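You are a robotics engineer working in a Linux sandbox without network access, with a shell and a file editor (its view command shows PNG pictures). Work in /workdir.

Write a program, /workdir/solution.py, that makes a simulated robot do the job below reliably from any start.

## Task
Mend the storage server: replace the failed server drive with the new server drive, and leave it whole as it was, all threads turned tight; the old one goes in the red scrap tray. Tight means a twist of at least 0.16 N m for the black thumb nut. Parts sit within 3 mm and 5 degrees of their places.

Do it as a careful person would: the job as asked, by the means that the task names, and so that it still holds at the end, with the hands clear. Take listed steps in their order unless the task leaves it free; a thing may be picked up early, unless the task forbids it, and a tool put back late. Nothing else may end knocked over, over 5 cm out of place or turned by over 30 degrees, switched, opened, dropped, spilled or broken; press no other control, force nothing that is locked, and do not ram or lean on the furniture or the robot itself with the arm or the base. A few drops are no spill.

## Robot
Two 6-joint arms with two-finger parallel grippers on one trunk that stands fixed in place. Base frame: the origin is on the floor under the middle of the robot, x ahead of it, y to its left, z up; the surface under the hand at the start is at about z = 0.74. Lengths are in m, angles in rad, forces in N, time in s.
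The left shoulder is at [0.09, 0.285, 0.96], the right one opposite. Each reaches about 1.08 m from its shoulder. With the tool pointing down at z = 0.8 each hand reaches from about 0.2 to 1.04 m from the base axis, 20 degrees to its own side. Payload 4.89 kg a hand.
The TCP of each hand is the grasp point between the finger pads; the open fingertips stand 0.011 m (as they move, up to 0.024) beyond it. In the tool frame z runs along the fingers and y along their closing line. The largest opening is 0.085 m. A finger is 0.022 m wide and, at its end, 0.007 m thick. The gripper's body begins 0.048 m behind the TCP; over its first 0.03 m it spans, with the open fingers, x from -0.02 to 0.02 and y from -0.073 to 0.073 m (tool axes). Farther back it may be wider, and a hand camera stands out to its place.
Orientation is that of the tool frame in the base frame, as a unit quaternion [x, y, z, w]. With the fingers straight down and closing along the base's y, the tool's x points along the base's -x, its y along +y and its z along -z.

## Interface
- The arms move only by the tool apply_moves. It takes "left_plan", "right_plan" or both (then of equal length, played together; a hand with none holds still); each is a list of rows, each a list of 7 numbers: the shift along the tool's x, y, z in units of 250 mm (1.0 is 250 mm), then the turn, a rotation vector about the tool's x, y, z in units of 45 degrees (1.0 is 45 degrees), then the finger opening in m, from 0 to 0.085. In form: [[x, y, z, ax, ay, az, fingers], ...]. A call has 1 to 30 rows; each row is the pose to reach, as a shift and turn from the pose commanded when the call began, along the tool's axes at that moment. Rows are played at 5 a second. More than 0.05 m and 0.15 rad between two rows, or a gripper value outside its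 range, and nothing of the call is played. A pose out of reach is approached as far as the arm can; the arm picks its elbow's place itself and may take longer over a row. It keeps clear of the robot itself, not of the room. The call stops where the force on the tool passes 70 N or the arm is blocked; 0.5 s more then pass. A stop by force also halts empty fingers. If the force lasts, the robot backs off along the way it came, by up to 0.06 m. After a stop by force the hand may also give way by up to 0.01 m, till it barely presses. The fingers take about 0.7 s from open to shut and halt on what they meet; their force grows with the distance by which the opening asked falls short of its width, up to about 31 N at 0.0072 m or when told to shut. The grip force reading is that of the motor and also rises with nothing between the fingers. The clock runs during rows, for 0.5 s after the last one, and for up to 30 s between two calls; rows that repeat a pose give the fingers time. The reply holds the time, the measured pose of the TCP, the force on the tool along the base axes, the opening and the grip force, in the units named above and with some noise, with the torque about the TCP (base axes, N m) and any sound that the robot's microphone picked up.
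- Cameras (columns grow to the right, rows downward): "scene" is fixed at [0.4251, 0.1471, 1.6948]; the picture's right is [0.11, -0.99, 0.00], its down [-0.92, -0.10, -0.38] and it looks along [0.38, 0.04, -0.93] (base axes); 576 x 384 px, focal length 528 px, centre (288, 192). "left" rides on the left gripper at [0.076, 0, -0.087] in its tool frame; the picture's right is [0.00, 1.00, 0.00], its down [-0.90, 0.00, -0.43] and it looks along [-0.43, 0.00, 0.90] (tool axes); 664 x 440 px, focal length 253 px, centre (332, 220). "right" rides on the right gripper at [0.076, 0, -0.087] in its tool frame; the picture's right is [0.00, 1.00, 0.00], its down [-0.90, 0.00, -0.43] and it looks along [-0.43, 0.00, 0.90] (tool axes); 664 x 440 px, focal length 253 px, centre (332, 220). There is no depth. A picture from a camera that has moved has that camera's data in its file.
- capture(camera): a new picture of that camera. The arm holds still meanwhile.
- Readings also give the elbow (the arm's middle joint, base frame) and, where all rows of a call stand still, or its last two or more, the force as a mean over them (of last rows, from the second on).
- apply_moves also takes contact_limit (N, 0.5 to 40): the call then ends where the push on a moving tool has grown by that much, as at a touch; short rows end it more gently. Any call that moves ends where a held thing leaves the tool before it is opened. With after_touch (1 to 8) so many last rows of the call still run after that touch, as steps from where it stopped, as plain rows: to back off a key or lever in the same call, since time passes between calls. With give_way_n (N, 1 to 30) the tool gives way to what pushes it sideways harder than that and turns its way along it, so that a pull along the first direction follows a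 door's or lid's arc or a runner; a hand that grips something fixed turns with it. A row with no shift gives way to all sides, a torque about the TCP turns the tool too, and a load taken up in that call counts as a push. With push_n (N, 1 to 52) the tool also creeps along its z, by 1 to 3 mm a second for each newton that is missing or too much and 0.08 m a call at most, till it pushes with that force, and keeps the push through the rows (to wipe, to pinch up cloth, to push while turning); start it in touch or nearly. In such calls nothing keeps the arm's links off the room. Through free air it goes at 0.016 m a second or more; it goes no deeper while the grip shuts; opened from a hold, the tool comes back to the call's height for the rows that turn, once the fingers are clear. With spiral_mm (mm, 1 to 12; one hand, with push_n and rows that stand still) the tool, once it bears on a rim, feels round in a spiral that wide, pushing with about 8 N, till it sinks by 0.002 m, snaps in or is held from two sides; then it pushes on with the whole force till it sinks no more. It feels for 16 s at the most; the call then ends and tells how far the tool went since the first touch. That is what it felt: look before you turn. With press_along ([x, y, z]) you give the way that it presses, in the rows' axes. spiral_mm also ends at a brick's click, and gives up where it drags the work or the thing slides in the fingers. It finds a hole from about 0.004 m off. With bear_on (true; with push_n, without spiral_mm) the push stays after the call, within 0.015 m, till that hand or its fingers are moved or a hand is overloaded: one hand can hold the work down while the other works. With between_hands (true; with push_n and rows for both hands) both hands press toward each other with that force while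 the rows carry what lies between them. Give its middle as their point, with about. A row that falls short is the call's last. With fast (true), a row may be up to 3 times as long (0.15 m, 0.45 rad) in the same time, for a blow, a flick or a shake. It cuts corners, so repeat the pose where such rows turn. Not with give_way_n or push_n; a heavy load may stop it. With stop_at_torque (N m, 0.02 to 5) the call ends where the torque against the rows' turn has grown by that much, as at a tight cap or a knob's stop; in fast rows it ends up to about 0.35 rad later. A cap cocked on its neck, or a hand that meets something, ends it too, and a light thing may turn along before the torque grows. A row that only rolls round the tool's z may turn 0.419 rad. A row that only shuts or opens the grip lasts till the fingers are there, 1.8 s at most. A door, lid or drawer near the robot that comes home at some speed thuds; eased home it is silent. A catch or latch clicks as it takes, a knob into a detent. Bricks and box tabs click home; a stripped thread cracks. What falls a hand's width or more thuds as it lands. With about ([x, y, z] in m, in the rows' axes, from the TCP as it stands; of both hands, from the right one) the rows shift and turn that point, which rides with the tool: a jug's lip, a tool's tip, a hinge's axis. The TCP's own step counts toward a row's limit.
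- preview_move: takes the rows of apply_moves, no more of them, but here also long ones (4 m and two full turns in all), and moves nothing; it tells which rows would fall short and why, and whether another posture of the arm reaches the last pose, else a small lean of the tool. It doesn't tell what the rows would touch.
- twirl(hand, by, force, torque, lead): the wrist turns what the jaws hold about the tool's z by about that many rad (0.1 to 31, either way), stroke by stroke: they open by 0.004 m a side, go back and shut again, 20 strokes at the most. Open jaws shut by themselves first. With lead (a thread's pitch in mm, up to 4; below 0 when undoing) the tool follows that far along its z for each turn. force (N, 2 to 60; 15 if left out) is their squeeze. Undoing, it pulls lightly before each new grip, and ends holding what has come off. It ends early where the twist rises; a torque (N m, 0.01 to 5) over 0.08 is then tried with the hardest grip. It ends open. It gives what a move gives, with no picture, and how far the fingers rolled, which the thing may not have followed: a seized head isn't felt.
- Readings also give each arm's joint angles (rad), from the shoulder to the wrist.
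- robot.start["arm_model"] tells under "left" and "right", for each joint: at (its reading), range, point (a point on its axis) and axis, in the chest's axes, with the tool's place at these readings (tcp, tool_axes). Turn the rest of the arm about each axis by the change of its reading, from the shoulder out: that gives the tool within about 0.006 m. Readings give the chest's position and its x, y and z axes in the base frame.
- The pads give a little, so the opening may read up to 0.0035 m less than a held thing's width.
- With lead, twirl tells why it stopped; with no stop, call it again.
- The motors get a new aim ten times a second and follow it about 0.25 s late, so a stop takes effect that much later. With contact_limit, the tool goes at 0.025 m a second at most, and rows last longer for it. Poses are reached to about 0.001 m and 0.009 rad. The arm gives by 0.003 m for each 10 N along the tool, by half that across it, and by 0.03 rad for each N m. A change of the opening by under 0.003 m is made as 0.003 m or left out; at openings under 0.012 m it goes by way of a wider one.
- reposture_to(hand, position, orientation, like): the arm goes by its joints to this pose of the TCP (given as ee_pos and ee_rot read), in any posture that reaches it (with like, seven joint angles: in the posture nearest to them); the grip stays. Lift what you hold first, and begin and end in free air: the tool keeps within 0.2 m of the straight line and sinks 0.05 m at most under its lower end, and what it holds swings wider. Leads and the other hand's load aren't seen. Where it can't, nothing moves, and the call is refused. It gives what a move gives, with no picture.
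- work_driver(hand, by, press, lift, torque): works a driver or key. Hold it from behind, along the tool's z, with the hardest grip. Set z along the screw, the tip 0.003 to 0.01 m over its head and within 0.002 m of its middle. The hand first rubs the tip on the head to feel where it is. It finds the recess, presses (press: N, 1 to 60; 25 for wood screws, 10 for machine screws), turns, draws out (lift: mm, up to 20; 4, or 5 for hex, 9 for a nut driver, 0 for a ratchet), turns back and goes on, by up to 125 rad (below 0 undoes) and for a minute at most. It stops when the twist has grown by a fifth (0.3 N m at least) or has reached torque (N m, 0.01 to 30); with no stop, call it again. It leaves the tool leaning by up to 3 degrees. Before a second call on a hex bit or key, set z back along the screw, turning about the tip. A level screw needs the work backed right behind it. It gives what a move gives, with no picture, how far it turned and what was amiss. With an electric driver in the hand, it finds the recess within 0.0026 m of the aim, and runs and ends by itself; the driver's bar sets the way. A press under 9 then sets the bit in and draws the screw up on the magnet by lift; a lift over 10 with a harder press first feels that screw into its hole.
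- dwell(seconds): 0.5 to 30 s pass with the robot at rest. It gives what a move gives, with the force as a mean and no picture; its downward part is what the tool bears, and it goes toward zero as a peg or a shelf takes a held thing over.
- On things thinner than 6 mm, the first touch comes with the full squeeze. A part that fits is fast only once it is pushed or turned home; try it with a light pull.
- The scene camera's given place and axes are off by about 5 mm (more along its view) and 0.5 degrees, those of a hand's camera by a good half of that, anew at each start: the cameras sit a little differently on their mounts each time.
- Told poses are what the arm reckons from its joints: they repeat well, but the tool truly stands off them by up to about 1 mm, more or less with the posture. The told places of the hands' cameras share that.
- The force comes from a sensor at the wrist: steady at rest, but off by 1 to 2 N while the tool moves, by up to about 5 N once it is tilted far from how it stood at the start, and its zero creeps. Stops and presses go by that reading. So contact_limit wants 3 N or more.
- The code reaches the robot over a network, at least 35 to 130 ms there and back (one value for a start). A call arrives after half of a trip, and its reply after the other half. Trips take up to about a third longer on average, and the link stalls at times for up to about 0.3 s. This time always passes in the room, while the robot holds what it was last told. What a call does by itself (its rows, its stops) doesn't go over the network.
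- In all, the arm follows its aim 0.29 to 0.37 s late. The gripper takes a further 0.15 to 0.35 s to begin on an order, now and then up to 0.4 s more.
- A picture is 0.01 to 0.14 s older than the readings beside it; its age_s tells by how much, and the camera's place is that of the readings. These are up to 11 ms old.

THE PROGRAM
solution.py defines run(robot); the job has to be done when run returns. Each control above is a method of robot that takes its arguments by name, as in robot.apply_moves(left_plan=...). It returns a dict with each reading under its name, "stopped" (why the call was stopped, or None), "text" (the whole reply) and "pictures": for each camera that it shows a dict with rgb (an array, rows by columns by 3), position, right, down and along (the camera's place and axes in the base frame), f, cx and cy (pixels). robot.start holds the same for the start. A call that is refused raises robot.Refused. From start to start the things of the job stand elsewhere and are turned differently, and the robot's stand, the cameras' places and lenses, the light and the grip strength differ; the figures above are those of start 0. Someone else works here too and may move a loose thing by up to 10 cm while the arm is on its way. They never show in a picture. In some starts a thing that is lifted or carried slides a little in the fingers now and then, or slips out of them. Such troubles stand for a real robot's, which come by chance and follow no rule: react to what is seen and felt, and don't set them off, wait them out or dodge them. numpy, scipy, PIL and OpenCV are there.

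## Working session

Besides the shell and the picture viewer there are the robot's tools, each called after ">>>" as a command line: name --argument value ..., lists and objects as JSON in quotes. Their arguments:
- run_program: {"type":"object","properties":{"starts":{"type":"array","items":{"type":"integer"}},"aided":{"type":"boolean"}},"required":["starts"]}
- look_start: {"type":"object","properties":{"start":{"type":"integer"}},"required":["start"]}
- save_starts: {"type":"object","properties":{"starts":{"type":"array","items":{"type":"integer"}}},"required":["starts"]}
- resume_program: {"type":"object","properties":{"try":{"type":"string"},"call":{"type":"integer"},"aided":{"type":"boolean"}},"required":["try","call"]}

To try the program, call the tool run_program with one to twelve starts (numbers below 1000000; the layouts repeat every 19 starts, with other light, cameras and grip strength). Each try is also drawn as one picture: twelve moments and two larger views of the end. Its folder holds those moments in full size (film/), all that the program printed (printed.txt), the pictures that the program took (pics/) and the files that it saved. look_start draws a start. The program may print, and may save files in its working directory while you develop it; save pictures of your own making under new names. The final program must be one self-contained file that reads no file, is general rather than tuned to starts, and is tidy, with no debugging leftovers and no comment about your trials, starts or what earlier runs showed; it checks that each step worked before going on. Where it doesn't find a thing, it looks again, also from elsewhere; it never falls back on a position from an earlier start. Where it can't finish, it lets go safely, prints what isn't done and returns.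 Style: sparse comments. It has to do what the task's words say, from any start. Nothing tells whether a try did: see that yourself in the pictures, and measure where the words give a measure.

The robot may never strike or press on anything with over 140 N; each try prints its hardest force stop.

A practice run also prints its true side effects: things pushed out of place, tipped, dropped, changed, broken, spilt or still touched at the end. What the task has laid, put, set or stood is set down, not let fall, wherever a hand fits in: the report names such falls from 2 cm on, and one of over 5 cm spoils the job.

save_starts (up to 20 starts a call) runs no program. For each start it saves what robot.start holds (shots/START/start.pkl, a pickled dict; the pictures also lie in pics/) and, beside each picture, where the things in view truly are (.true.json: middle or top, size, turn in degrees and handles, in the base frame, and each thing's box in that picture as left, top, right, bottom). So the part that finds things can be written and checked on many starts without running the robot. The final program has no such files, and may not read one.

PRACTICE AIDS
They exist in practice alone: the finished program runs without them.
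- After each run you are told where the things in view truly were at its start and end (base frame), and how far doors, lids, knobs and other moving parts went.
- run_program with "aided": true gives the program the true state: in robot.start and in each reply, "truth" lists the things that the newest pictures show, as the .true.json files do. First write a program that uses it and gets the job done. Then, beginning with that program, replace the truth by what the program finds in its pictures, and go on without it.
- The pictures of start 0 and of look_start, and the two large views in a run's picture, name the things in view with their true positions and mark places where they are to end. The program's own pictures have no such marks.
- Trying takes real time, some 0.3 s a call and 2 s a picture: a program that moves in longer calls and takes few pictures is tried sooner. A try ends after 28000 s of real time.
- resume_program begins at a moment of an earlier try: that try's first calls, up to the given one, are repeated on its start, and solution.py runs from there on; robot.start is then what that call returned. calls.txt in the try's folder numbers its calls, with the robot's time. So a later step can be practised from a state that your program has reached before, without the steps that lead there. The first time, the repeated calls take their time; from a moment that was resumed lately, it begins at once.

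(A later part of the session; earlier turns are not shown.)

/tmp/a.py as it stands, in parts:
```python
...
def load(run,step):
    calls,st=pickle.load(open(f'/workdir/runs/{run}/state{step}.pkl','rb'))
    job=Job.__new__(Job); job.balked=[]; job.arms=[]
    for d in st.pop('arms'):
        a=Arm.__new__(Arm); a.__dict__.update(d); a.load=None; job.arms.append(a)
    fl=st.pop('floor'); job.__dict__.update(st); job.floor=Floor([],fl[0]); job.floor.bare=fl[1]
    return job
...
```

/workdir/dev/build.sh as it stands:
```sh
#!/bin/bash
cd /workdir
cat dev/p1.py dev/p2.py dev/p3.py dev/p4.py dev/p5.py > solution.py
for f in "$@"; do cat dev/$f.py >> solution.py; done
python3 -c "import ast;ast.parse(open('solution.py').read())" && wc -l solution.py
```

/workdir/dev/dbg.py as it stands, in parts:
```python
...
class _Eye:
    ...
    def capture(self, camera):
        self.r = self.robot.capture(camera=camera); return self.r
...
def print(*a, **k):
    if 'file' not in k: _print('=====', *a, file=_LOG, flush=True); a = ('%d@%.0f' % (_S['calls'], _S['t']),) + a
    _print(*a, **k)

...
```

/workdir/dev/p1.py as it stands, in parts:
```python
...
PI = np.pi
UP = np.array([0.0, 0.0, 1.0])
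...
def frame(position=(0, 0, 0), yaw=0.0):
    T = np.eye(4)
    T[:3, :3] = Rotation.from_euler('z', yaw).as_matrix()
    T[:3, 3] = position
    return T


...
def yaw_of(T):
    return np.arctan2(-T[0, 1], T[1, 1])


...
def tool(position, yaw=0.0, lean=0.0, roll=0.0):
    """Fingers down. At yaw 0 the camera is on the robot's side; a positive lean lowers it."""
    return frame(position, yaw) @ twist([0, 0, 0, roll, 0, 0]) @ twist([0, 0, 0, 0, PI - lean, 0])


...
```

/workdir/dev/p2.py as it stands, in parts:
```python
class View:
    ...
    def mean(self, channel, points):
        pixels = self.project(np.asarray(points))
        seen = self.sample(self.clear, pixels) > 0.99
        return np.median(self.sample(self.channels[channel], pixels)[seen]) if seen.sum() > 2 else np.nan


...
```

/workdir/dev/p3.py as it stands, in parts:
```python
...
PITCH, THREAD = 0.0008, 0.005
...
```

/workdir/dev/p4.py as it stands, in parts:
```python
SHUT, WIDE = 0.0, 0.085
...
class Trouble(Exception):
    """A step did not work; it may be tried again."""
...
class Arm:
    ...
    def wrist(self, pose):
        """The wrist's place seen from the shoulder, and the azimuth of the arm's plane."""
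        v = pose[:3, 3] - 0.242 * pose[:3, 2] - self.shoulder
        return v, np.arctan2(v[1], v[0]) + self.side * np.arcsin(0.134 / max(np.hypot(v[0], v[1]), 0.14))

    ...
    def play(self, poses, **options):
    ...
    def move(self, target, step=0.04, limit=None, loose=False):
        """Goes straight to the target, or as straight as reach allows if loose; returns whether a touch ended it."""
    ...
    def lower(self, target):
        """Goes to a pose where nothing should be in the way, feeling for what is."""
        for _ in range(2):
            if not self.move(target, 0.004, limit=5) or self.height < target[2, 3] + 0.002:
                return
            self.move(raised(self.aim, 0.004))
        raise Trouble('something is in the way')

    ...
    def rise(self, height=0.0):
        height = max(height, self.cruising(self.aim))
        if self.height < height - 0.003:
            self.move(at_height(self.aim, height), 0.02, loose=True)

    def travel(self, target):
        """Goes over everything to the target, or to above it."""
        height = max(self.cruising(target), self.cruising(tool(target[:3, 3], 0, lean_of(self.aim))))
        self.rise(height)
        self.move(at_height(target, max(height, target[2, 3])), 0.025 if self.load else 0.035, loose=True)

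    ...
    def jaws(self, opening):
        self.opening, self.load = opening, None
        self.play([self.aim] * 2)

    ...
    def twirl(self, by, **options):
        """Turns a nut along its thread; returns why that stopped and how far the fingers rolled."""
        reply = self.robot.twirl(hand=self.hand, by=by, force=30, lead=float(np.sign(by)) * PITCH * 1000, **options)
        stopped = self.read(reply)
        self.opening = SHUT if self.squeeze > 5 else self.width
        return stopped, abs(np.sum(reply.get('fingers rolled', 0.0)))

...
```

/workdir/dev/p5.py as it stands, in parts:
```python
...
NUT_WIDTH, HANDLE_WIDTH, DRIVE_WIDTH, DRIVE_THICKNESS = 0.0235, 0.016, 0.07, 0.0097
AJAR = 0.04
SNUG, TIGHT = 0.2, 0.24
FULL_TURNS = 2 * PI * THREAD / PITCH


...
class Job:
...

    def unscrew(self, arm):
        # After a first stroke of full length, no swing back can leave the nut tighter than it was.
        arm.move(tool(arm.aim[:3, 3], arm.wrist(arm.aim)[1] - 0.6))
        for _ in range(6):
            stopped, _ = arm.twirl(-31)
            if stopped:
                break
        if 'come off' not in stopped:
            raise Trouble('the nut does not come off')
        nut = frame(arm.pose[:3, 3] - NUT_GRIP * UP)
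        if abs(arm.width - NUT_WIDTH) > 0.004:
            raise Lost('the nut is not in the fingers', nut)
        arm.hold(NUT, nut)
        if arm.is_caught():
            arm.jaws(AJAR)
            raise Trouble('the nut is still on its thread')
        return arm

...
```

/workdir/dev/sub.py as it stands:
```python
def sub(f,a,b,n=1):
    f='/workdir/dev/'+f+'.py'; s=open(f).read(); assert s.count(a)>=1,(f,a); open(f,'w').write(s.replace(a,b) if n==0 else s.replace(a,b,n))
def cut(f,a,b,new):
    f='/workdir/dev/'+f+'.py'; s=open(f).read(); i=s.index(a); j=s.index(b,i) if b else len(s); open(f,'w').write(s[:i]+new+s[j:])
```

```bash
cd /workdir; dev/L 022_start58 33 70 230 | grep -v "hood shift\|see_" | head -50
```

```text
 33 64 LOOK v015 
 34 65 l move<approach<reach_stud (791.9 128.7 921.1 | -0.0) F [0.3 0.6 0.6] w 40.3 g 0
 35 68 l move<lower<approach (792.0 128.8 886.8 | -0.0) F [0.2 0.4 0.2] w 40.3 g 0
 36 113 l twirl<unscrew<nut_off (788.8 127.8 888.9 | 8.5) F [ 0. 0.3 -0.1] w 36.0 g 0 fingers rolled: -2.897 stopped: it turns too hard, or the strokes slip, at about 0.51 N m
 37 115 l move<rise<back_off (788.4 127.7 930.2 | 8.5) F [ 0.2 0.7 -0.4] w 36.0 g 0
 38 116 l move<travel<sight (792.0 128.4 929.5 | 0.2) F [-0.5 0.3 0. ] w 40.0 g 0
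 39 116 LOOK v016 server(815 62 804|22) hood(815 62 844|22) nut(789 127 867|-19) nut(841 -2 867|22)
 40 118 l move<approach<reach_stud (789.5 127.5 921.6 | 1.4) F [0.5 0.1 0.4] w 40.0 g 0
 41 121 l move<lower<approach (789.8 127.4 886.5 | 1.4) F [-0.2 0.1 0.5] w 40.0 g 0
 42 165 l twirl<unscrew<nut_off (789.7 127.9 887.0 | 28.4) ln -1 F [0.2 0.4 0.2] w 35.6 g 0 fingers rolled: -2.897 stopped: it turns too hard, or the strokes slip, at about 0.49 N m
 43 167 l move<rise<back_off (789.8 127.9 929.7 | 28.4) ln -1 F [ 0.1 0.6 -0.3] w 35.6 g 0
 44 168 l move<travel<sight (790.0 127.8 929.7 | 0.1) F [ 0.1 0.1 -0.3] w 40.3 g 0
 45 168 LOOK v017 nut(789 127 867|-16)
 46 170 l move<approach<reach_stud (789.6 126.7 920.9 | 0.1) F [0.1 0.4 0.7] w 40.3 g 0
 47 173 l move<lower<approach (789.9 126.7 886.5 | 0.1) F [0. 0.1 0.7] w 40.3 g 0
 48 217 l twirl<unscrew<nut_off (789.1 127.7 886.8 | -15.4) F [0. 0.6 0. ] w 36.0 g 0 fingers rolled: -2.496 stopped: it turns too hard, or the strokes slip, at about 0.52 N m
 49 218 l move<rise<back_off (788.9 127.9 930.1 | -15.4) F [-0.3 0.2 -0.3] w 36.0 g 0
 50 220 l move<travel<sight (790.0 127.6 930.0 | 0.1) F [0.1 0.2 0.3] w 40.0 g 0
 51 220 LOOK v018 nut(789 127 867|-14)
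 52 222 l move<approach<reach_stud (789.2 127.6 921.4 | 0.1) F [0.1 0.6 0.6] w 40.0 g 0
 53 224 l move<lower<approach (789.9 127.6 886.7 | 0.1) F [ 0.2 -0.3 0.5] w 40.0 g 0
 54 294 l twirl<unscrew<nut_off (789.3 127.7 887.2 | -14.0) F [0.5 0.5 0.3] w 36.0 g 0 fingers rolled: -5.672 stopped: it turns too hard, or the strokes slip, at about 0.51 N m
 55 295 l move<rise<back_off (789.0 127.8 930.0 | -14.0) F [ 0.6 0.5 -0.1] w 36.0 g 0
 56 297 l move<travel<sight (789.5 127.6 930.4 | -0.0) F [ 0.4 0.1 -0.1] w 40.0 g 0
 57 297 LOOK v019 nut(789 127 867|-9)
 58 298 l move<approach<reach_stud (789.5 127.6 921.4 | -0.0) F [0.1 1.1 1. ] w 40.0 g 0
 59 301 l move<lower<approach (789.6 126.9 886.2 | -0.0) F [0.3 0. 0.4] w 40.0 g 0
 60 374 l twirl<unscrew<nut_off (788.9 127.8 888.2 | 140.0) F [-0.2 0.3 0.3] w 35.6 g 0 fingers rolled: -15.027
 61 450 l twirl<unscrew<nut_off (788.7 127.9 890.7 | 139.6) F [ 0.2 -0.1 0.1] w 35.6 g 0 fingers rolled: -15.708
 62 495 l twirl<unscrew<nut_off (789.1 128.2 896.7 | 139.1) F [ 0.1 0.2 -0.3] w 23.2 g 34 HELD b nut [ 0. 0. 20.] tilt 0 fingers rolled: -9.425 stopped: it has come off its thread and is still held
 63 497 l move<unscrew<nut_off (789.0 128.3 908.6 | 139.1) F [ 0.2 -0.2 -0.3] w 23.2 g 34 HELD b nut [ 0. 0. 20.] tilt 0
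 64 499 l move<rise<travel (788.8 127.9 929.5 | 139.1) F [ 0. -0.1 -0.5] w 23.2 g 34 HELD b nut [ 1. 0. 20.] tilt 1
 65 504 l move<travel<set_down (726.3 191.3 929.7 | -21.2) F [0.4 0.2 0.1] w 23.2 g 34 HELD b nut [ 0. -0. 20.] tilt 1
 66 505 l move<travel<set_down (723.5 193.9 929.8 | -28.2) F [ 0.1 -0.2 0. ] w 23.2 g 34 HELD b nut [ 0. -0. 20.] tilt 1
 67 510 l move<lower<set_down (723.4 193.5 842.2 | -28.7) F [-0.1 -0.2 0.9] w 23.2 g 34 HELD b nut [ 0. -1. 19.] tilt 1
 68 514 l move<lower<set_down (723.2 194.1 786.8 | -28.7) F [0. 0.2 0.5] w 23.2 g 34 HELD b nut [ 0. -0. 20.] tilt 1
 69 518 l move<touch<set_down (723.0 194.1 768.6 | -28.7) F [-0.4 0.2 1.3] w 23.2 g 34 HELD b nut [ 1. -1. 20.] tilt 1 touch
 70 519 l jaws<set_down<put_nut (723.0 194.1 768.5 | -28.7) F [-0.2 0.1 0.8] w 40.3 g 0
```

```bash
cd /workdir; cat > dev/x.py <<'EOF'

def show(tag, r):
    tr = [(t['name'][-6:], t['centre'], t['yaw']) for t in r.get('truth', []) if 'centre' in t and t['name'] in ('black thumb nut', 'storage server')]
    T = frame(r['left_ee_pos']); T[:3, :3] = Rotation.from_quat(r['left_ee_rot']).as_matrix()
    print(tag, 't', r['time'], r['left_ee_pos'], 'yaw %.0f' % np.degrees(yaw_of(T)), 'j7', r['left_joint angles'][-1], 'w', r['left_gripper_width'], r['left_grip_force'], r['left_contact_force'], r['left_wrist_torque'], r.get('fingers rolled'), r.get('stopped'), tr)

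def run(robot):
    show('start', robot.start)
    r = robot.twirl(hand='left', by=-31, force=30, lead=-0.8)
    show('twirl', r); print(r['text'])
    robot.capture(camera='left')
    show('after', robot.dwell(seconds=0.5))
EOF
dev/build.sh x
```

```text
1545 solution.py
```

>>> resume_program --try "026_start78" --call 36 --aided true

```text
start 78: the program ran to its end; ended at 132 s after 3 calls; force stops 0; side effects: none; picture: runs/027_start78/film.png
truly, at the start (base frame, m): storage server middle [0.678, 0.11, 0.804], turned -113.0 degrees; server hood middle [0.678, 0.11, 0.844], turned -113.0 degrees; server drive middle [0.718, 0.297, 0.794], turned -90.0 degrees; black thumb nut middle [0.705, 0.175, 0.867], turned -113.0 degrees; black thumb nut middle [0.65, 0.046, 0.867], turned -113.0 degrees; red scrap tray top [0.79, -0.073, 0.744], turned -90.0 degrees; tall thumb nut middle [0.708, 0.383, 0.763], turned 90.0 degrees; blue heat sink middle [0.662, 0.413, 0.752], turned -82.0 degrees; gold heat sink middle [0.654, 0.487, 0.756], turned -94.0 degrees; socket frame middle [0.594, 0.407, 0.751], turned -90.0 degrees; processor middle [0.592, 0.489, 0.755], turned 0.0 degrees; tall thumb nut middle [0.753, 0.383, 0.763], turned 90.0 degrees; cooler fan middle [0.72, 0.479, 0.751], turned -95.0 degrees; cooler tray middle [0.71, 0.443, 0.748], turned -90.0 degrees; tall thumb nut middle [0.798, 0.383, 0.763], turned 90.0 degrees; drive holder middle [0.718, 0.297, 0.757], turned -90.0 degrees
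truly, at the end (base frame, m): storage server middle [0.678, 0.11, 0.804], turned -113.0 degrees; server hood middle [0.678, 0.11, 0.844], turned -113.0 degrees; server drive middle [0.718, 0.297, 0.794], turned -90.0 degrees; black thumb nut middle [0.705, 0.175, 0.869], turned -107.0 degrees; black thumb nut middle [0.65, 0.046, 0.867], turned -113.0 degrees; red scrap tray top [0.79, -0.073, 0.744], turned -90.0 degrees; drive holder middle [0.718, 0.297, 0.757], turned -90.0 degrees; tall thumb nut middle [0.708, 0.383, 0.763], turned 90.0 degrees; tall thumb nut middle [0.753, 0.383, 0.763], turned 90.0 degrees; tall thumb nut middle [0.798, 0.383, 0.763], turned 90.0 degrees; tall thumb nut middle [0.843, 0.383, 0.763], turned 90.0 degrees; blue heat sink middle [0.662, 0.413, 0.752], turned -82.0 degrees; socket frame middle [0.594, 0.407, 0.751], turned -90.0 degrees; red scrap tray middle [0.79, -0.073, 0.754], turned -90.0 degrees; cooler tray middle [0.71, 0.443, 0.748], turned -90.0 degrees; server leaflet middle [1.016, 0.101, 0.873], turned -92.0 degrees
truly, parts that move: brown carton left bottom flap turns from 90 (shut) to 0 (open) degrees: 0 at the start, 0 to 0 on the way, 0 at the end; brown carton front bottom flap turns from 90 (shut) to 0 (open) degrees: 0 at the start, 0 to 0 on the way, 0 at the end; brown carton left wall turns from 90 (shut) to 0 (open) degrees: 2 at the start, 2 to 2 on the way, 2 at the end
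start t 68.3 [0.7056, 0.1738, 0.8861] yaw -44 j7 -0.593 w 0.0405 0.1 [0.0, -0.3, 0.5] [0.03, -0.02, -0.02] None None [('server', [0.678, 0.11, 0.804], -113.0), ('mb nut', [0.705, 0.175, 0.867], -113.0), ('mb nut', [0.65, 0.046, 0.867], -113.0)]
twirl t 131.1 [0.7048, 0.1742, 0.888] yaw 146 j7 2.724 w 0.0351 0.1 [0.1, -0.2, 0.1] [0.02, 0.01, -0.02] -12.758 None [('server', [0.678, 0.11, 0.804], -113.0), ('mb nut', [0.705, 0.175, 0.869], -107.0), ('mb nut', [0.65, 0.046, 0.867], -113.0)]
time: 131.1
left_ee_pos: [0.7048, 0.1742, 0.888]
left_ee_rot: [0.957, -0.29, -0.002, -0.002]
left_contact_force: [0.1, -0.2, 0.1]
left_mean force: [0.08, -0.19, 0.14]
left_wrist_torque: [0.02, 0.01, -0.02]
left_gripper_width: 0.0351
left_grip_force: 0.1
left_joint angles: [0.171, 0.579, 0.0, 1.485, 2.061, 1.576, 2.724]
left_elbow: [0.2881, 0.3739, 1.3158]
right_ee_pos: [0.45, -0.4694, 1.1005]
right_ee_rot: [-0.001, 1.0, 0.0, 0.0]
right_contact_force: [0.3, -0.4, -0.5]
right_mean force: [0.38, -0.36, -0.38]
right_wrist_torque: [0.04, 0.06, 0.0]
right_gripper_width: 0.0852
right_grip_force: 0.0
right_joint angles: [-0.475, -0.29, 0.0, 1.923, 1.634, 1.571, -0.476]
right_elbow: [-0.045, -0.3581, 1.3672]
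chest position: [-0.0, -0.0001, 0.9599]
chest axes: [[1.0, 0.0, 0.0], [0.0, 1.0, 0.0], [0.0, 0.0, 1.0]]
fingers rolled: -12.758
strokes: 6
after t 132.2 [0.7048, 0.1742, 0.888] yaw 146 j7 2.724 w 0.0351 0.0 [0.2, -0.1, 0.1] [0.01, 0.03, -0.02] None None [('server', [0.678, 0.11, 0.804], -113.0), ('mb nut', [0.705, 0.175, 0.869], -107.0), ('mb nut', [0.65, 0.046, 0.867], -113.0)]
```

```bash
cd /workdir/dev; cat > /tmp/e.py <<'EOF'
from sub import *
cut('p5','    def unscrew(self, arm):','        for _ in range(6):','''    def break_loose(self, arm):
        """One long stroke: twirl's swing back can drag the nut along, and would jam one that is still tight."""
        position, azimuth = arm.aim[:3, 3].copy(), arm.wrist(arm.aim)[1]
        arm.move(tool(position, azimuth - STROKE / 2))
        arm.jaws(SHUT)
        if abs(arm.width - NUT_WIDTH) > 0.004:
            raise Trouble('the fingers missed the nut')
        position += UP * PITCH * STROKE / (2 * PI)
        arm.move(tool(position, azimuth + STROKE / 2))
        arm.jaws(AJAR)
        arm.move(tool(position, azimuth - 0.4))

    def unscrew(self, arm):
        self.break_loose(arm)
''')
sub('p5','''SNUG, TIGHT = 0.2, 0.24
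''','''SNUG, TIGHT = 0.2, 0.24
STROKE = 5.2
''')
EOF
PYTHONPATH=. python3 /tmp/e.py; cat > x.py <<'EOF'

_r0 = Arm.read
def _r(self, r):
    if self.hand == 'left':
        tr = [(t['centre'], t['yaw']) for t in r.get('truth', []) if 'centre' in t and t['name'] in ('black thumb nut', 'storage server')][:2]
        print('t', r['time'], r['left_ee_pos'], 'j7', r['left_joint angles'][-1], 'w', r['left_gripper_width'], r['left_grip_force'], r['left_contact_force'], r['left_wrist_torque'][2], r.get('fingers rolled'), r.get('strokes'), r.get('stopped'), tr)
    return _r0(self, r)
Arm.read = _r

def run(robot):
    job = Job(robot); arm = job.arms[0]; arm.opening = AJAR
    job.unscrew(arm)
EOF
cd ..; dev/build.sh x
```

```text
1557 solution.py
```

>>> resume_program --try "026_start78" --call 36 --aided true

```text
start 78: the program ran to its end; ended at 259 s after 11 calls; force stops 0; side effects: ss nut0 is still touched; picture: runs/028_start78/film.png
truly, at the start (base frame, m): storage server middle [0.678, 0.11, 0.804], turned -113.0 degrees; server hood middle [0.678, 0.11, 0.844], turned -113.0 degrees; server drive middle [0.718, 0.297, 0.794], turned -90.0 degrees; black thumb nut middle [0.705, 0.175, 0.867], turned -113.0 degrees; black thumb nut middle [0.65, 0.046, 0.867], turned -113.0 degrees; red scrap tray top [0.79, -0.073, 0.744], turned -90.0 degrees; tall thumb nut middle [0.708, 0.383, 0.763], turned 90.0 degrees; blue heat sink middle [0.662, 0.413, 0.752], turned -82.0 degrees; gold heat sink middle [0.654, 0.487, 0.756], turned -94.0 degrees; socket frame middle [0.594, 0.407, 0.751], turned -90.0 degrees; processor middle [0.592, 0.489, 0.755], turned 0.0 degrees; tall thumb nut middle [0.753, 0.383, 0.763], turned 90.0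 degrees; cooler fan middle [0.72, 0.479, 0.751], turned -95.0 degrees; cooler tray middle [0.71, 0.443, 0.748], turned -90.0 degrees; tall thumb nut middle [0.798, 0.383, 0.763], turned 90.0 degrees; drive holder middle [0.718, 0.297, 0.757], turned -90.0 degrees
truly, at the end (base frame, m): storage server middle [0.678, 0.11, 0.804], turned -113.0 degrees; server hood middle [0.678, 0.11, 0.844], turned -113.0 degrees; server drive middle [0.718, 0.297, 0.794], turned -90.0 degrees; black thumb nut middle [0.705, 0.175, 0.889], turned 1.0 degrees; black thumb nut middle [0.65, 0.046, 0.867], turned -113.0 degrees; red scrap tray top [0.79, -0.073, 0.744], turned -90.0 degrees; drive holder middle [0.718, 0.297, 0.757], turned -90.0 degrees; tall thumb nut middle [0.708, 0.383, 0.763], turned 90.0 degrees; tall thumb nut middle [0.753, 0.383, 0.763], turned 90.0 degrees; tall thumb nut middle [0.798, 0.383, 0.763], turned 90.0 degrees; tall thumb nut middle [0.843, 0.383, 0.763], turned 90.0 degrees; blue heat sink middle [0.662, 0.413, 0.752], turned -82.0 degrees; socket frame middle [0.594, 0.407, 0.751], turned -90.0 degrees; red scrap tray middle [0.79, -0.073, 0.754], turned -90.0 degrees; cooler tray middle [0.71, 0.443, 0.748], turned -90.0 degrees; server leaflet middle [1.016, 0.101, 0.873], turned -92.0 degrees
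t 68.3 [0.7056, 0.1738, 0.8861] j7 -0.593 w 0.0405 0.1 [0.0, -0.3, 0.5] -0.02 None None None [([0.678, 0.11, 0.804], -113.0), ([0.705, 0.175, 0.867], -113.0)]
t 72.6 [0.7051, 0.1739, 0.886] j7 -2.608 w 0.0405 0.1 [-0.1, -0.2, 0.3] -0.03 None None None [([0.678, 0.11, 0.804], -113.0), ([0.705, 0.175, 0.867], -113.0)]
t 74.3 [0.7049, 0.174, 0.8861] j7 -2.608 w 0.0231 37.7 [0.0, 0.4, -0.2] -0.08 None None None [([0.678, 0.11, 0.804], -113.0), ([0.705, 0.175, 0.867], -113.0)]
t 79.4 [0.7053, 0.1739, 0.8864] j7 0.185 w 0.0231 37.8 [-0.3, 0.3, 0.0] -0.03 None None None [([0.678, 0.11, 0.804], -113.0), ([0.705, 0.175, 0.867], 46.0)]
t 84.3 [0.7049, 0.1741, 0.8866] j7 2.595 w 0.0231 38.0 [-0.4, -0.1, 0.0] 0.0 None None None [([0.678, 0.11, 0.804], -113.0), ([0.705, 0.175, 0.868], -175.0)]
t 85.8 [0.7049, 0.1741, 0.8866] j7 2.595 w 0.0405 0.1 [-0.3, 0.0, -0.2] -0.02 None None None [([0.678, 0.11, 0.804], -113.0), ([0.705, 0.175, 0.868], -175.0)]
t 90.8 [0.7054, 0.1737, 0.8871] j7 -0.152 w 0.0405 0.0 [-0.4, 0.0, 0.1] 0.0 None None None [([0.678, 0.11, 0.804], -113.0), ([0.705, 0.175, 0.868], -175.0)]
t 92.3 [0.7054, 0.1736, 0.8872] j7 -0.398 w 0.0405 0.1 [-0.1, 0.2, -0.2] 0.0 None None None [([0.678, 0.11, 0.804], -113.0), ([0.705, 0.175, 0.868], -175.0)]
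t 161.2 [0.705, 0.1739, 0.8899] j7 2.571 w 0.0357 0.0 [0.0, 0.0, 0.0] -0.02 -15.533 6 None [([0.678, 0.11, 0.804], -113.0), ([0.705, 0.175, 0.87], -4.0)]
t 224.3 [0.7051, 0.1738, 0.8922] j7 2.56 w 0.0351 0.0 [-0.5, 0.0, 0.3] -0.02 -12.566 5 None [([0.678, 0.11, 0.804], -113.0), ([0.705, 0.175, 0.871], 1.0)]
t 256.6 [0.7048, 0.1739, 0.8981] j7 2.564 w 0.0231 37.9 [0.3, -0.5, -0.5] -0.01 -6.283 3 it has come off its thread and is still held [([0.678, 0.11, 0.804], -113.0), ([0.705, 0.175, 0.877], 1.0)]
t 258.8 [0.7047, 0.1739, 0.91] j7 2.564 w 0.0231 38.0 [0.3, -0.1, -0.6] -0.02 None None None [([0.678, 0.11, 0.804], -113.0), ([0.705, 0.175, 0.889], 1.0)]
```

```bash
cd /workdir; tail -2 runs/026_start76/calls.txt; cat > dev/x.py <<'EOF'

def run(robot):
    job = Job(robot); arm = job.arms[0]
    last = {}
    r0 = arm.read
    def read(r): last['r'] = r; return r0(r)
    arm.read = read
    arm.travel(tool((0.8, 0.1, 1.0)))
    nuts = [np.array(t['centre']) for t in robot.capture(camera='left')['truth'] if t['name'] == 'black thumb nut' and 'centre' in t]
    def state(c):
        tz = np.mean([robot.dwell(seconds=0.5)['left_wrist_torque'][2] for _ in range(3)])
        return round(float(tz), 3), [t['yaw'] for t in last['r']['truth'] if t['name'] == 'black thumb nut' and 'centre' in t]
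    for c in nuts:
        arm.opening = AJAR
        pose = tool((c[0], c[1], 0.886))
        arm.travel(pose); arm.lower(pose); robot.capture(camera='left'); arm.move(arm.aim)
        print(c, 'open', state(c)); arm.jaws(SHUT); print('shut', state(c))
        for k in range(1, 9):
            arm.play([tool(pose[:3, 3], -0.025 * k)] * 3)
            print('%.1f' % np.degrees(yaw_of(arm.pose)), state(c))
        arm.jaws(AJAR); print('open', state(c)); arm.rise()
EOF
dev/build.sh x
```

```text
234 1178.7 s apply_moves
235 1183.3 s apply_moves
1566 solution.py
```

>>> resume_program --try "026_start76" --call 235 --aided true

```text
start 76: the program ran to its end; ended at 1306 s after 98 calls; force stops 0; side effects: none; picture: runs/029_start76/film.png
truly, at the start (base frame, m): storage server middle [0.828, 0.116, 0.804], turned -95.0 degrees; server hood middle [0.828, 0.116, 0.844], turned -95.0 degrees; server drive middle [0.632, 0.178, 0.794], turned -101.0 degrees; black thumb nut middle [0.834, 0.186, 0.867], turned -95.0 degrees; black thumb nut middle [0.822, 0.047, 0.867], turned -95.0 degrees; red scrap tray top [0.79, -0.073, 0.744], turned -90.0 degrees; tall thumb nut middle [0.708, 0.383, 0.763], turned 90.0 degrees; socket frame middle [0.594, 0.407, 0.751], turned -90.0 degrees; blue heat sink middle [0.662, 0.413, 0.752], turned -82.0 degrees; tall thumb nut middle [0.753, 0.383, 0.763], turned 90.0 degrees; drive holder middle [0.632, 0.178, 0.757], turned -101.0 degrees; processor middle [0.592, 0.489, 0.755], turned 0.0 degrees; gold heat sink middle [0.654, 0.487, 0.756], turned -94.0 degrees; cooler tray middle [0.71, 0.443, 0.748], turned -90.0 degrees; tall thumb nut middle [0.798, 0.383, 0.763], turned 90.0 degrees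; cooler fan middle [0.72, 0.479, 0.751], turned -95.0 degrees
truly, at the end (base frame, m): storage server middle [0.828, 0.116, 0.804], turned -95.0 degrees; server hood middle [0.828, 0.116, 0.844], turned -95.0 degrees; black thumb nut middle [0.834, 0.186, 0.867], turned 123.0 degrees; black thumb nut middle [0.822, 0.047, 0.867], turned 122.0 degrees; failed server drive middle [0.785, -0.073, 0.749], turned 173.0 degrees; red scrap tray top [0.793, -0.073, 0.744], turned -90.0 degrees; red scrap tray middle [0.793, -0.073, 0.754], turned -90.0 degrees; server leaflet middle [1.027, 0.15, 0.873], turned -89.0 degrees; drive holder middle [0.632, 0.178, 0.757], turned -101.0 degrees; tall thumb nut middle [0.843, 0.383, 0.763], turned 90.0 degrees; tall thumb nut middle [0.798, 0.383, 0.763], turned 90.0 degrees; mouse box middle [0.608, -0.459, 0.758], turned 3.0 degrees; charger box middle [0.608, -0.364, 0.757], turned -2.0 degrees; brown carton left bottom flap middle [0.591, -0.639, 0.748], turned to 0.0 degrees (shut 90.0, open 0.0); brown carton front bottom flap middle [0.587, -0.674, 0.742], turned to 0.0 degrees (shut 90.0, open 0.0); fan box middle [0.723, -0.484, 0.753], turned -95.0 degrees
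truly, parts that move: brown carton left bottom flap turns from 90 (shut) to 0 (open) degrees: 0 at the start, 0 to 0 on the way, 0 at the end; brown carton front bottom flap turns from 90 (shut) to 0 (open) degrees: 0 at the start, 0 to 0 on the way, 0 at the end; brown carton left wall turns from 90 (shut) to 0 (open) degrees: 2 at the start, 2 to 2 on the way, 2 at the end
[0.834 0.186 0.867] open (0.03, [122.0, 122.0])
shut (-0.047, [123.0, 122.0])
-0.9 (0.03, [122.0, 122.0])
-2.5 (-0.003, [122.0, 122.0])
-4.2 (-0.017, [122.0, 122.0])
-5.6 (-0.003, [122.0, 122.0])
-7.5 (-0.027, [122.0, 122.0])
-8.6 (-0.027, [122.0, 122.0])
-10.1 (-0.027, [123.0, 122.0])
-11.3 (0.107, [123.0, 122.0])
open (0.01, [123.0, 122.0])
[0.822 0.046 0.867] open (0.027, [123.0, 122.0])
shut (0.063, [123.0, 122.0])
-1.0 (0.053, [123.0, 122.0])
-2.7 (0.04, [123.0, 122.0])
-4.4 (0.02, [123.0, 122.0])
-5.4 (0.007, [123.0, 122.0])
-7.0 (0.0, [123.0, 122.0])
-8.8 (-0.07, [123.0, 122.0])
-10.0 (-0.013, [123.0, 122.0])
-11.4 (0.027, [123.0, 122.0])
open (0.013, [123.0, 122.0])
```

```bash
cd /workdir; python3 - <<'EOF'
s=open('dev/x.py').read()
i=s.index("        print(c, 'open'")
s=s[:i]+'''        for tq in (0.16, 0.2, 0.24, 0.28, 0.32):
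            st = arm.twirl(1, torque=tq)
            print(tq, st, [t['yaw'] for t in last['r']['truth'] if t['name'] == 'black thumb nut' and 'centre' in t], [l for l in last['r']['text'].splitlines() if l.startswith('heard')])
        arm.jaws(AJAR); arm.rise()
'''
open('dev/x.py','w').write(s)
EOF
dev/build.sh x
```

```text
1565 solution.py
```

>>> resume_program --try "026_start76" --call 235 --aided true

```text
start 76: the program ran to its end; ended at 1336 s after 24 calls; force stops 0; side effects: none; picture: runs/030_start76/film.png
truly, at the start (base frame, m): storage server middle [0.828, 0.116, 0.804], turned -95.0 degrees; server hood middle [0.828, 0.116, 0.844], turned -95.0 degrees; server drive middle [0.632, 0.178, 0.794], turned -101.0 degrees; black thumb nut middle [0.834, 0.186, 0.867], turned -95.0 degrees; black thumb nut middle [0.822, 0.047, 0.867], turned -95.0 degrees; red scrap tray top [0.79, -0.073, 0.744], turned -90.0 degrees; tall thumb nut middle [0.708, 0.383, 0.763], turned 90.0 degrees; socket frame middle [0.594, 0.407, 0.751], turned -90.0 degrees; blue heat sink middle [0.662, 0.413, 0.752], turned -82.0 degrees; tall thumb nut middle [0.753, 0.383, 0.763], turned 90.0 degrees; drive holder middle [0.632, 0.178, 0.757], turned -101.0 degrees; processor middle [0.592, 0.489, 0.755], turned 0.0 degrees; gold heat sink middle [0.654, 0.487, 0.756], turned -94.0 degrees; cooler tray middle [0.71, 0.443, 0.748], turned -90.0 degrees; tall thumb nut middle [0.798, 0.383, 0.763], turned 90.0 degrees; cooler fan middle [0.72, 0.479, 0.751], turned -95.0 degrees
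truly, at the end (base frame, m): storage server middle [0.828, 0.116, 0.804], turned -95.0 degrees; server hood middle [0.828, 0.115, 0.844], turned -95.0 degrees; black thumb nut middle [0.834, 0.186, 0.867], turned 107.0 degrees; black thumb nut middle [0.822, 0.046, 0.867], turned 113.0 degrees; failed server drive middle [0.785, -0.073, 0.749], turned 173.0 degrees; red scrap tray top [0.793, -0.073, 0.744], turned -90.0 degrees; red scrap tray middle [0.793, -0.073, 0.754], turned -90.0 degrees; server leaflet middle [1.027, 0.15, 0.873], turned -89.0 degrees; drive holder middle [0.632, 0.178, 0.757], turned -101.0 degrees; tall thumb nut middle [0.843, 0.383, 0.763], turned 90.0 degrees; tall thumb nut middle [0.798, 0.383, 0.763], turned 90.0 degrees; mouse box middle [0.608, -0.459, 0.758], turned 3.0 degrees; charger box middle [0.608, -0.364, 0.757], turned -2.0 degrees; brown carton left bottom flap middle [0.591, -0.639, 0.748], turned to 0.0 degrees (shut 90.0, open 0.0); brown carton front bottom flap middle [0.587, -0.674, 0.742], turned to 0.0 degrees (shut 90.0, open 0.0); fan box middle [0.723, -0.484, 0.753], turned -95.0 degrees
truly, parts that move: brown carton left bottom flap turns from 90 (shut) to 0 (open) degrees: 0 at the start, 0 to 0 on the way, 0 at the end; brown carton front bottom flap turns from 90 (shut) to 0 (open) degrees: 0 at the start, 0 to 0 on the way, 0 at the end
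0.16 ('the twist at the wrist rose to the torque asked for', np.float64(0.0)) [127.0, 122.0] []
0.2 ('the twist at the wrist rose to the torque asked for', np.float64(0.0)) [126.0, 122.0] []
0.24 ('the twist at the wrist rose to the torque asked for', np.float64(0.0)) [116.0, 122.0] []
0.28 ('the twist at the wrist rose to the torque asked for', np.float64(0.0)) [111.0, 122.0] []
0.32 ('the twist at the wrist rose to the torque asked for', np.float64(0.0)) [107.0, 122.0] []
0.16 ('the twist at the wrist rose to the torque asked for', np.float64(0.0)) [107.0, 129.0] []
0.2 ('the twist at the wrist rose to the torque asked for', np.float64(0.0)) [107.0, 128.0] []
0.24 ('the twist at the wrist rose to the torque asked for', np.float64(0.0)) [107.0, 124.0] []
0.28 ('the twist at the wrist rose to the torque asked for', np.float64(0.0)) [107.0, 119.0] []
0.32 ('the twist at the wrist rose to the torque asked for', np.float64(0.0)) [107.0, 113.0] []
```

```bash
cd /workdir; sed -i 's/SNUG, TIGHT = 0.2, 0.24/SNUG, TIGHT = 0.2, 0.3/' dev/p5.py
python3 - <<'EOF'
import pickle,numpy as np
D=pickle.load(open('/workdir/tmp/drops.pkl','rb'))
print(D[0][3])
for i,(run,ns,name,t) in enumerate(D):
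    d=pickle.load(open(f'/workdir/runs/{run}/v{ns[-1]:03d}.pkl','rb'))
    g=lambda n:[(x.get('centre'),x['yaw']) for x in d['truth'] if x['name']==n and 'centre' in x][:1]
    print(i,run[4:],ns[0],name[:6],t.get('centre'),t.get('yaw'),t.get('tilt'),'srv',g('storage server'))
EOF
```

```text
{'name': 'failed server drive', 'centre': [0.797, -0.055, 0.794], 'size': [0.01, 0.07, 0.1], 'yaw': 179.0, 'tilt': 0, 'foot_top_z': [0.744, 0.844]}
0 start0 26 failed [0.797, -0.055, 0.794] 179.0 0 srv [([0.828, 0.116, 0.804], -95.0)]
1 start0 32 server [0.719, 0.113, 0.79] -95.0 71 srv [([0.828, 0.116, 0.804], -95.0)]
2 start1 26 failed [0.779, -0.157, 0.779] 20.0 90 srv [([0.816, 0.063, 0.804], -70.0)]
3 start1 32 server [0.83, 0.221, 0.794] -87.0 0 srv [([0.816, 0.063, 0.804], -70.0)]
4 start12 26 failed [0.543, -0.088, 0.801] -117.0 0 srv [([0.55, -0.074, 0.804], -117.0)]
5 start12 32 server [0.584, 0.032, 0.79] -112.0 0 srv [([0.55, -0.074, 0.804], -117.0)]
6 start14 26 failed [0.465, -0.304, 0.745] 39.0 90 srv [([0.651, -0.085, 0.804], -63.0)]
7 start14 32 server [0.732, 0.042, 0.775] -88.0 90 srv [([0.651, -0.085, 0.804], -63.0)]
8 start16 26 failed [0.866, -0.128, 0.782] 4.0 142 srv [([0.751, -0.047, 0.804], -94.0)]
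9 start16 32 server [0.552, 0.093, 0.763] 121.0 112 srv [([0.751, -0.047, 0.804], -94.0)]
10 start18 26 failed [0.703, 0.045, 0.801] -32.0 0 srv [([0.69, 0.053, 0.804], -32.0)]
11 start18 32 server [0.618, 0.143, 0.79] -75.0 0 srv [([0.69, 0.053, 0.804], -32.0)]
12 start2 26 failed [0.667, 0.099, 0.848] -113.0 7 srv [([0.678, 0.11, 0.804], -113.0)]
13 start2 32 server [0.859, 0.052, 0.775] -121.0 90 srv [([0.678, 0.11, 0.804], -113.0)]
14 start4 26 failed [0.552, 0.055, 0.831] -123.0 46 srv [([0.569, 0.062, 0.804], -123.0)]
15 start4 32 server [0.41, 0.138, 0.745] -13.0 90 srv [([0.569, 0.062, 0.804], -123.0)]
16 start5 28 failed [0.797, 0.014, 0.855] 47.0 90 srv [([0.789, 0.004, 0.804], -73.0)]
17 start5 34 server [0.785, -0.011, 0.908] -73.0 10 srv [([0.789, 0.004, 0.804], -73.0)]
18 start7 28 failed [0.812, -0.104, 0.795] -179.0 68 srv [([0.83, 0.108, 0.804], -100.0)]
19 start7 34 server [0.89, 0.243, 0.768] 110.0 113 srv [([0.83, 0.108, 0.804], -100.0)]
20 start9 28 failed [0.818, -0.051, 0.801] -86.0 0 srv [([0.816, -0.036, 0.804], -86.0)]
21 start9 34 server [0.969, 0.012, 0.745] 10.0 90 srv [([0.816, -0.036, 0.804], -86.0)]
```

```bash
cd /workdir; ls; ls dev; cat dev/build.sh; wc -l dev/p*.py
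```

```text
dev
pics
runs
shots
solution.py
start0
tmp
L
N
build.sh
dbg.py
e1.py
e2.py
e3.py
e4.py
e5.py
e6.py
lib0.py
lib1.py
mont.py
old
p1.py
p2.py
p3.py
p4.py
p5.py
resume.py
sub.py
t1.py
t10.py
t11.py
t12.py
t13.py
t14.py
t15.py
t16.py
t2.py
t3.py
t4.py
t5.py
t6.py
t7.py
t8.py
t9.py
v.py
vis0.py
x.py
#!/bin/bash
cd /workdir
cat dev/p1.py dev/p2.py dev/p3.py dev/p4.py dev/p5.py > solution.py
for f in "$@"; do cat dev/$f.py >> solution.py; done
python3 -c "import ast;ast.parse(open('solution.py').read())" && wc -l solution.py
   83 dev/p1.py
  215 dev/p2.py
  333 dev/p3.py
  263 dev/p4.py
  651 dev/p5.py
 1545 total
```

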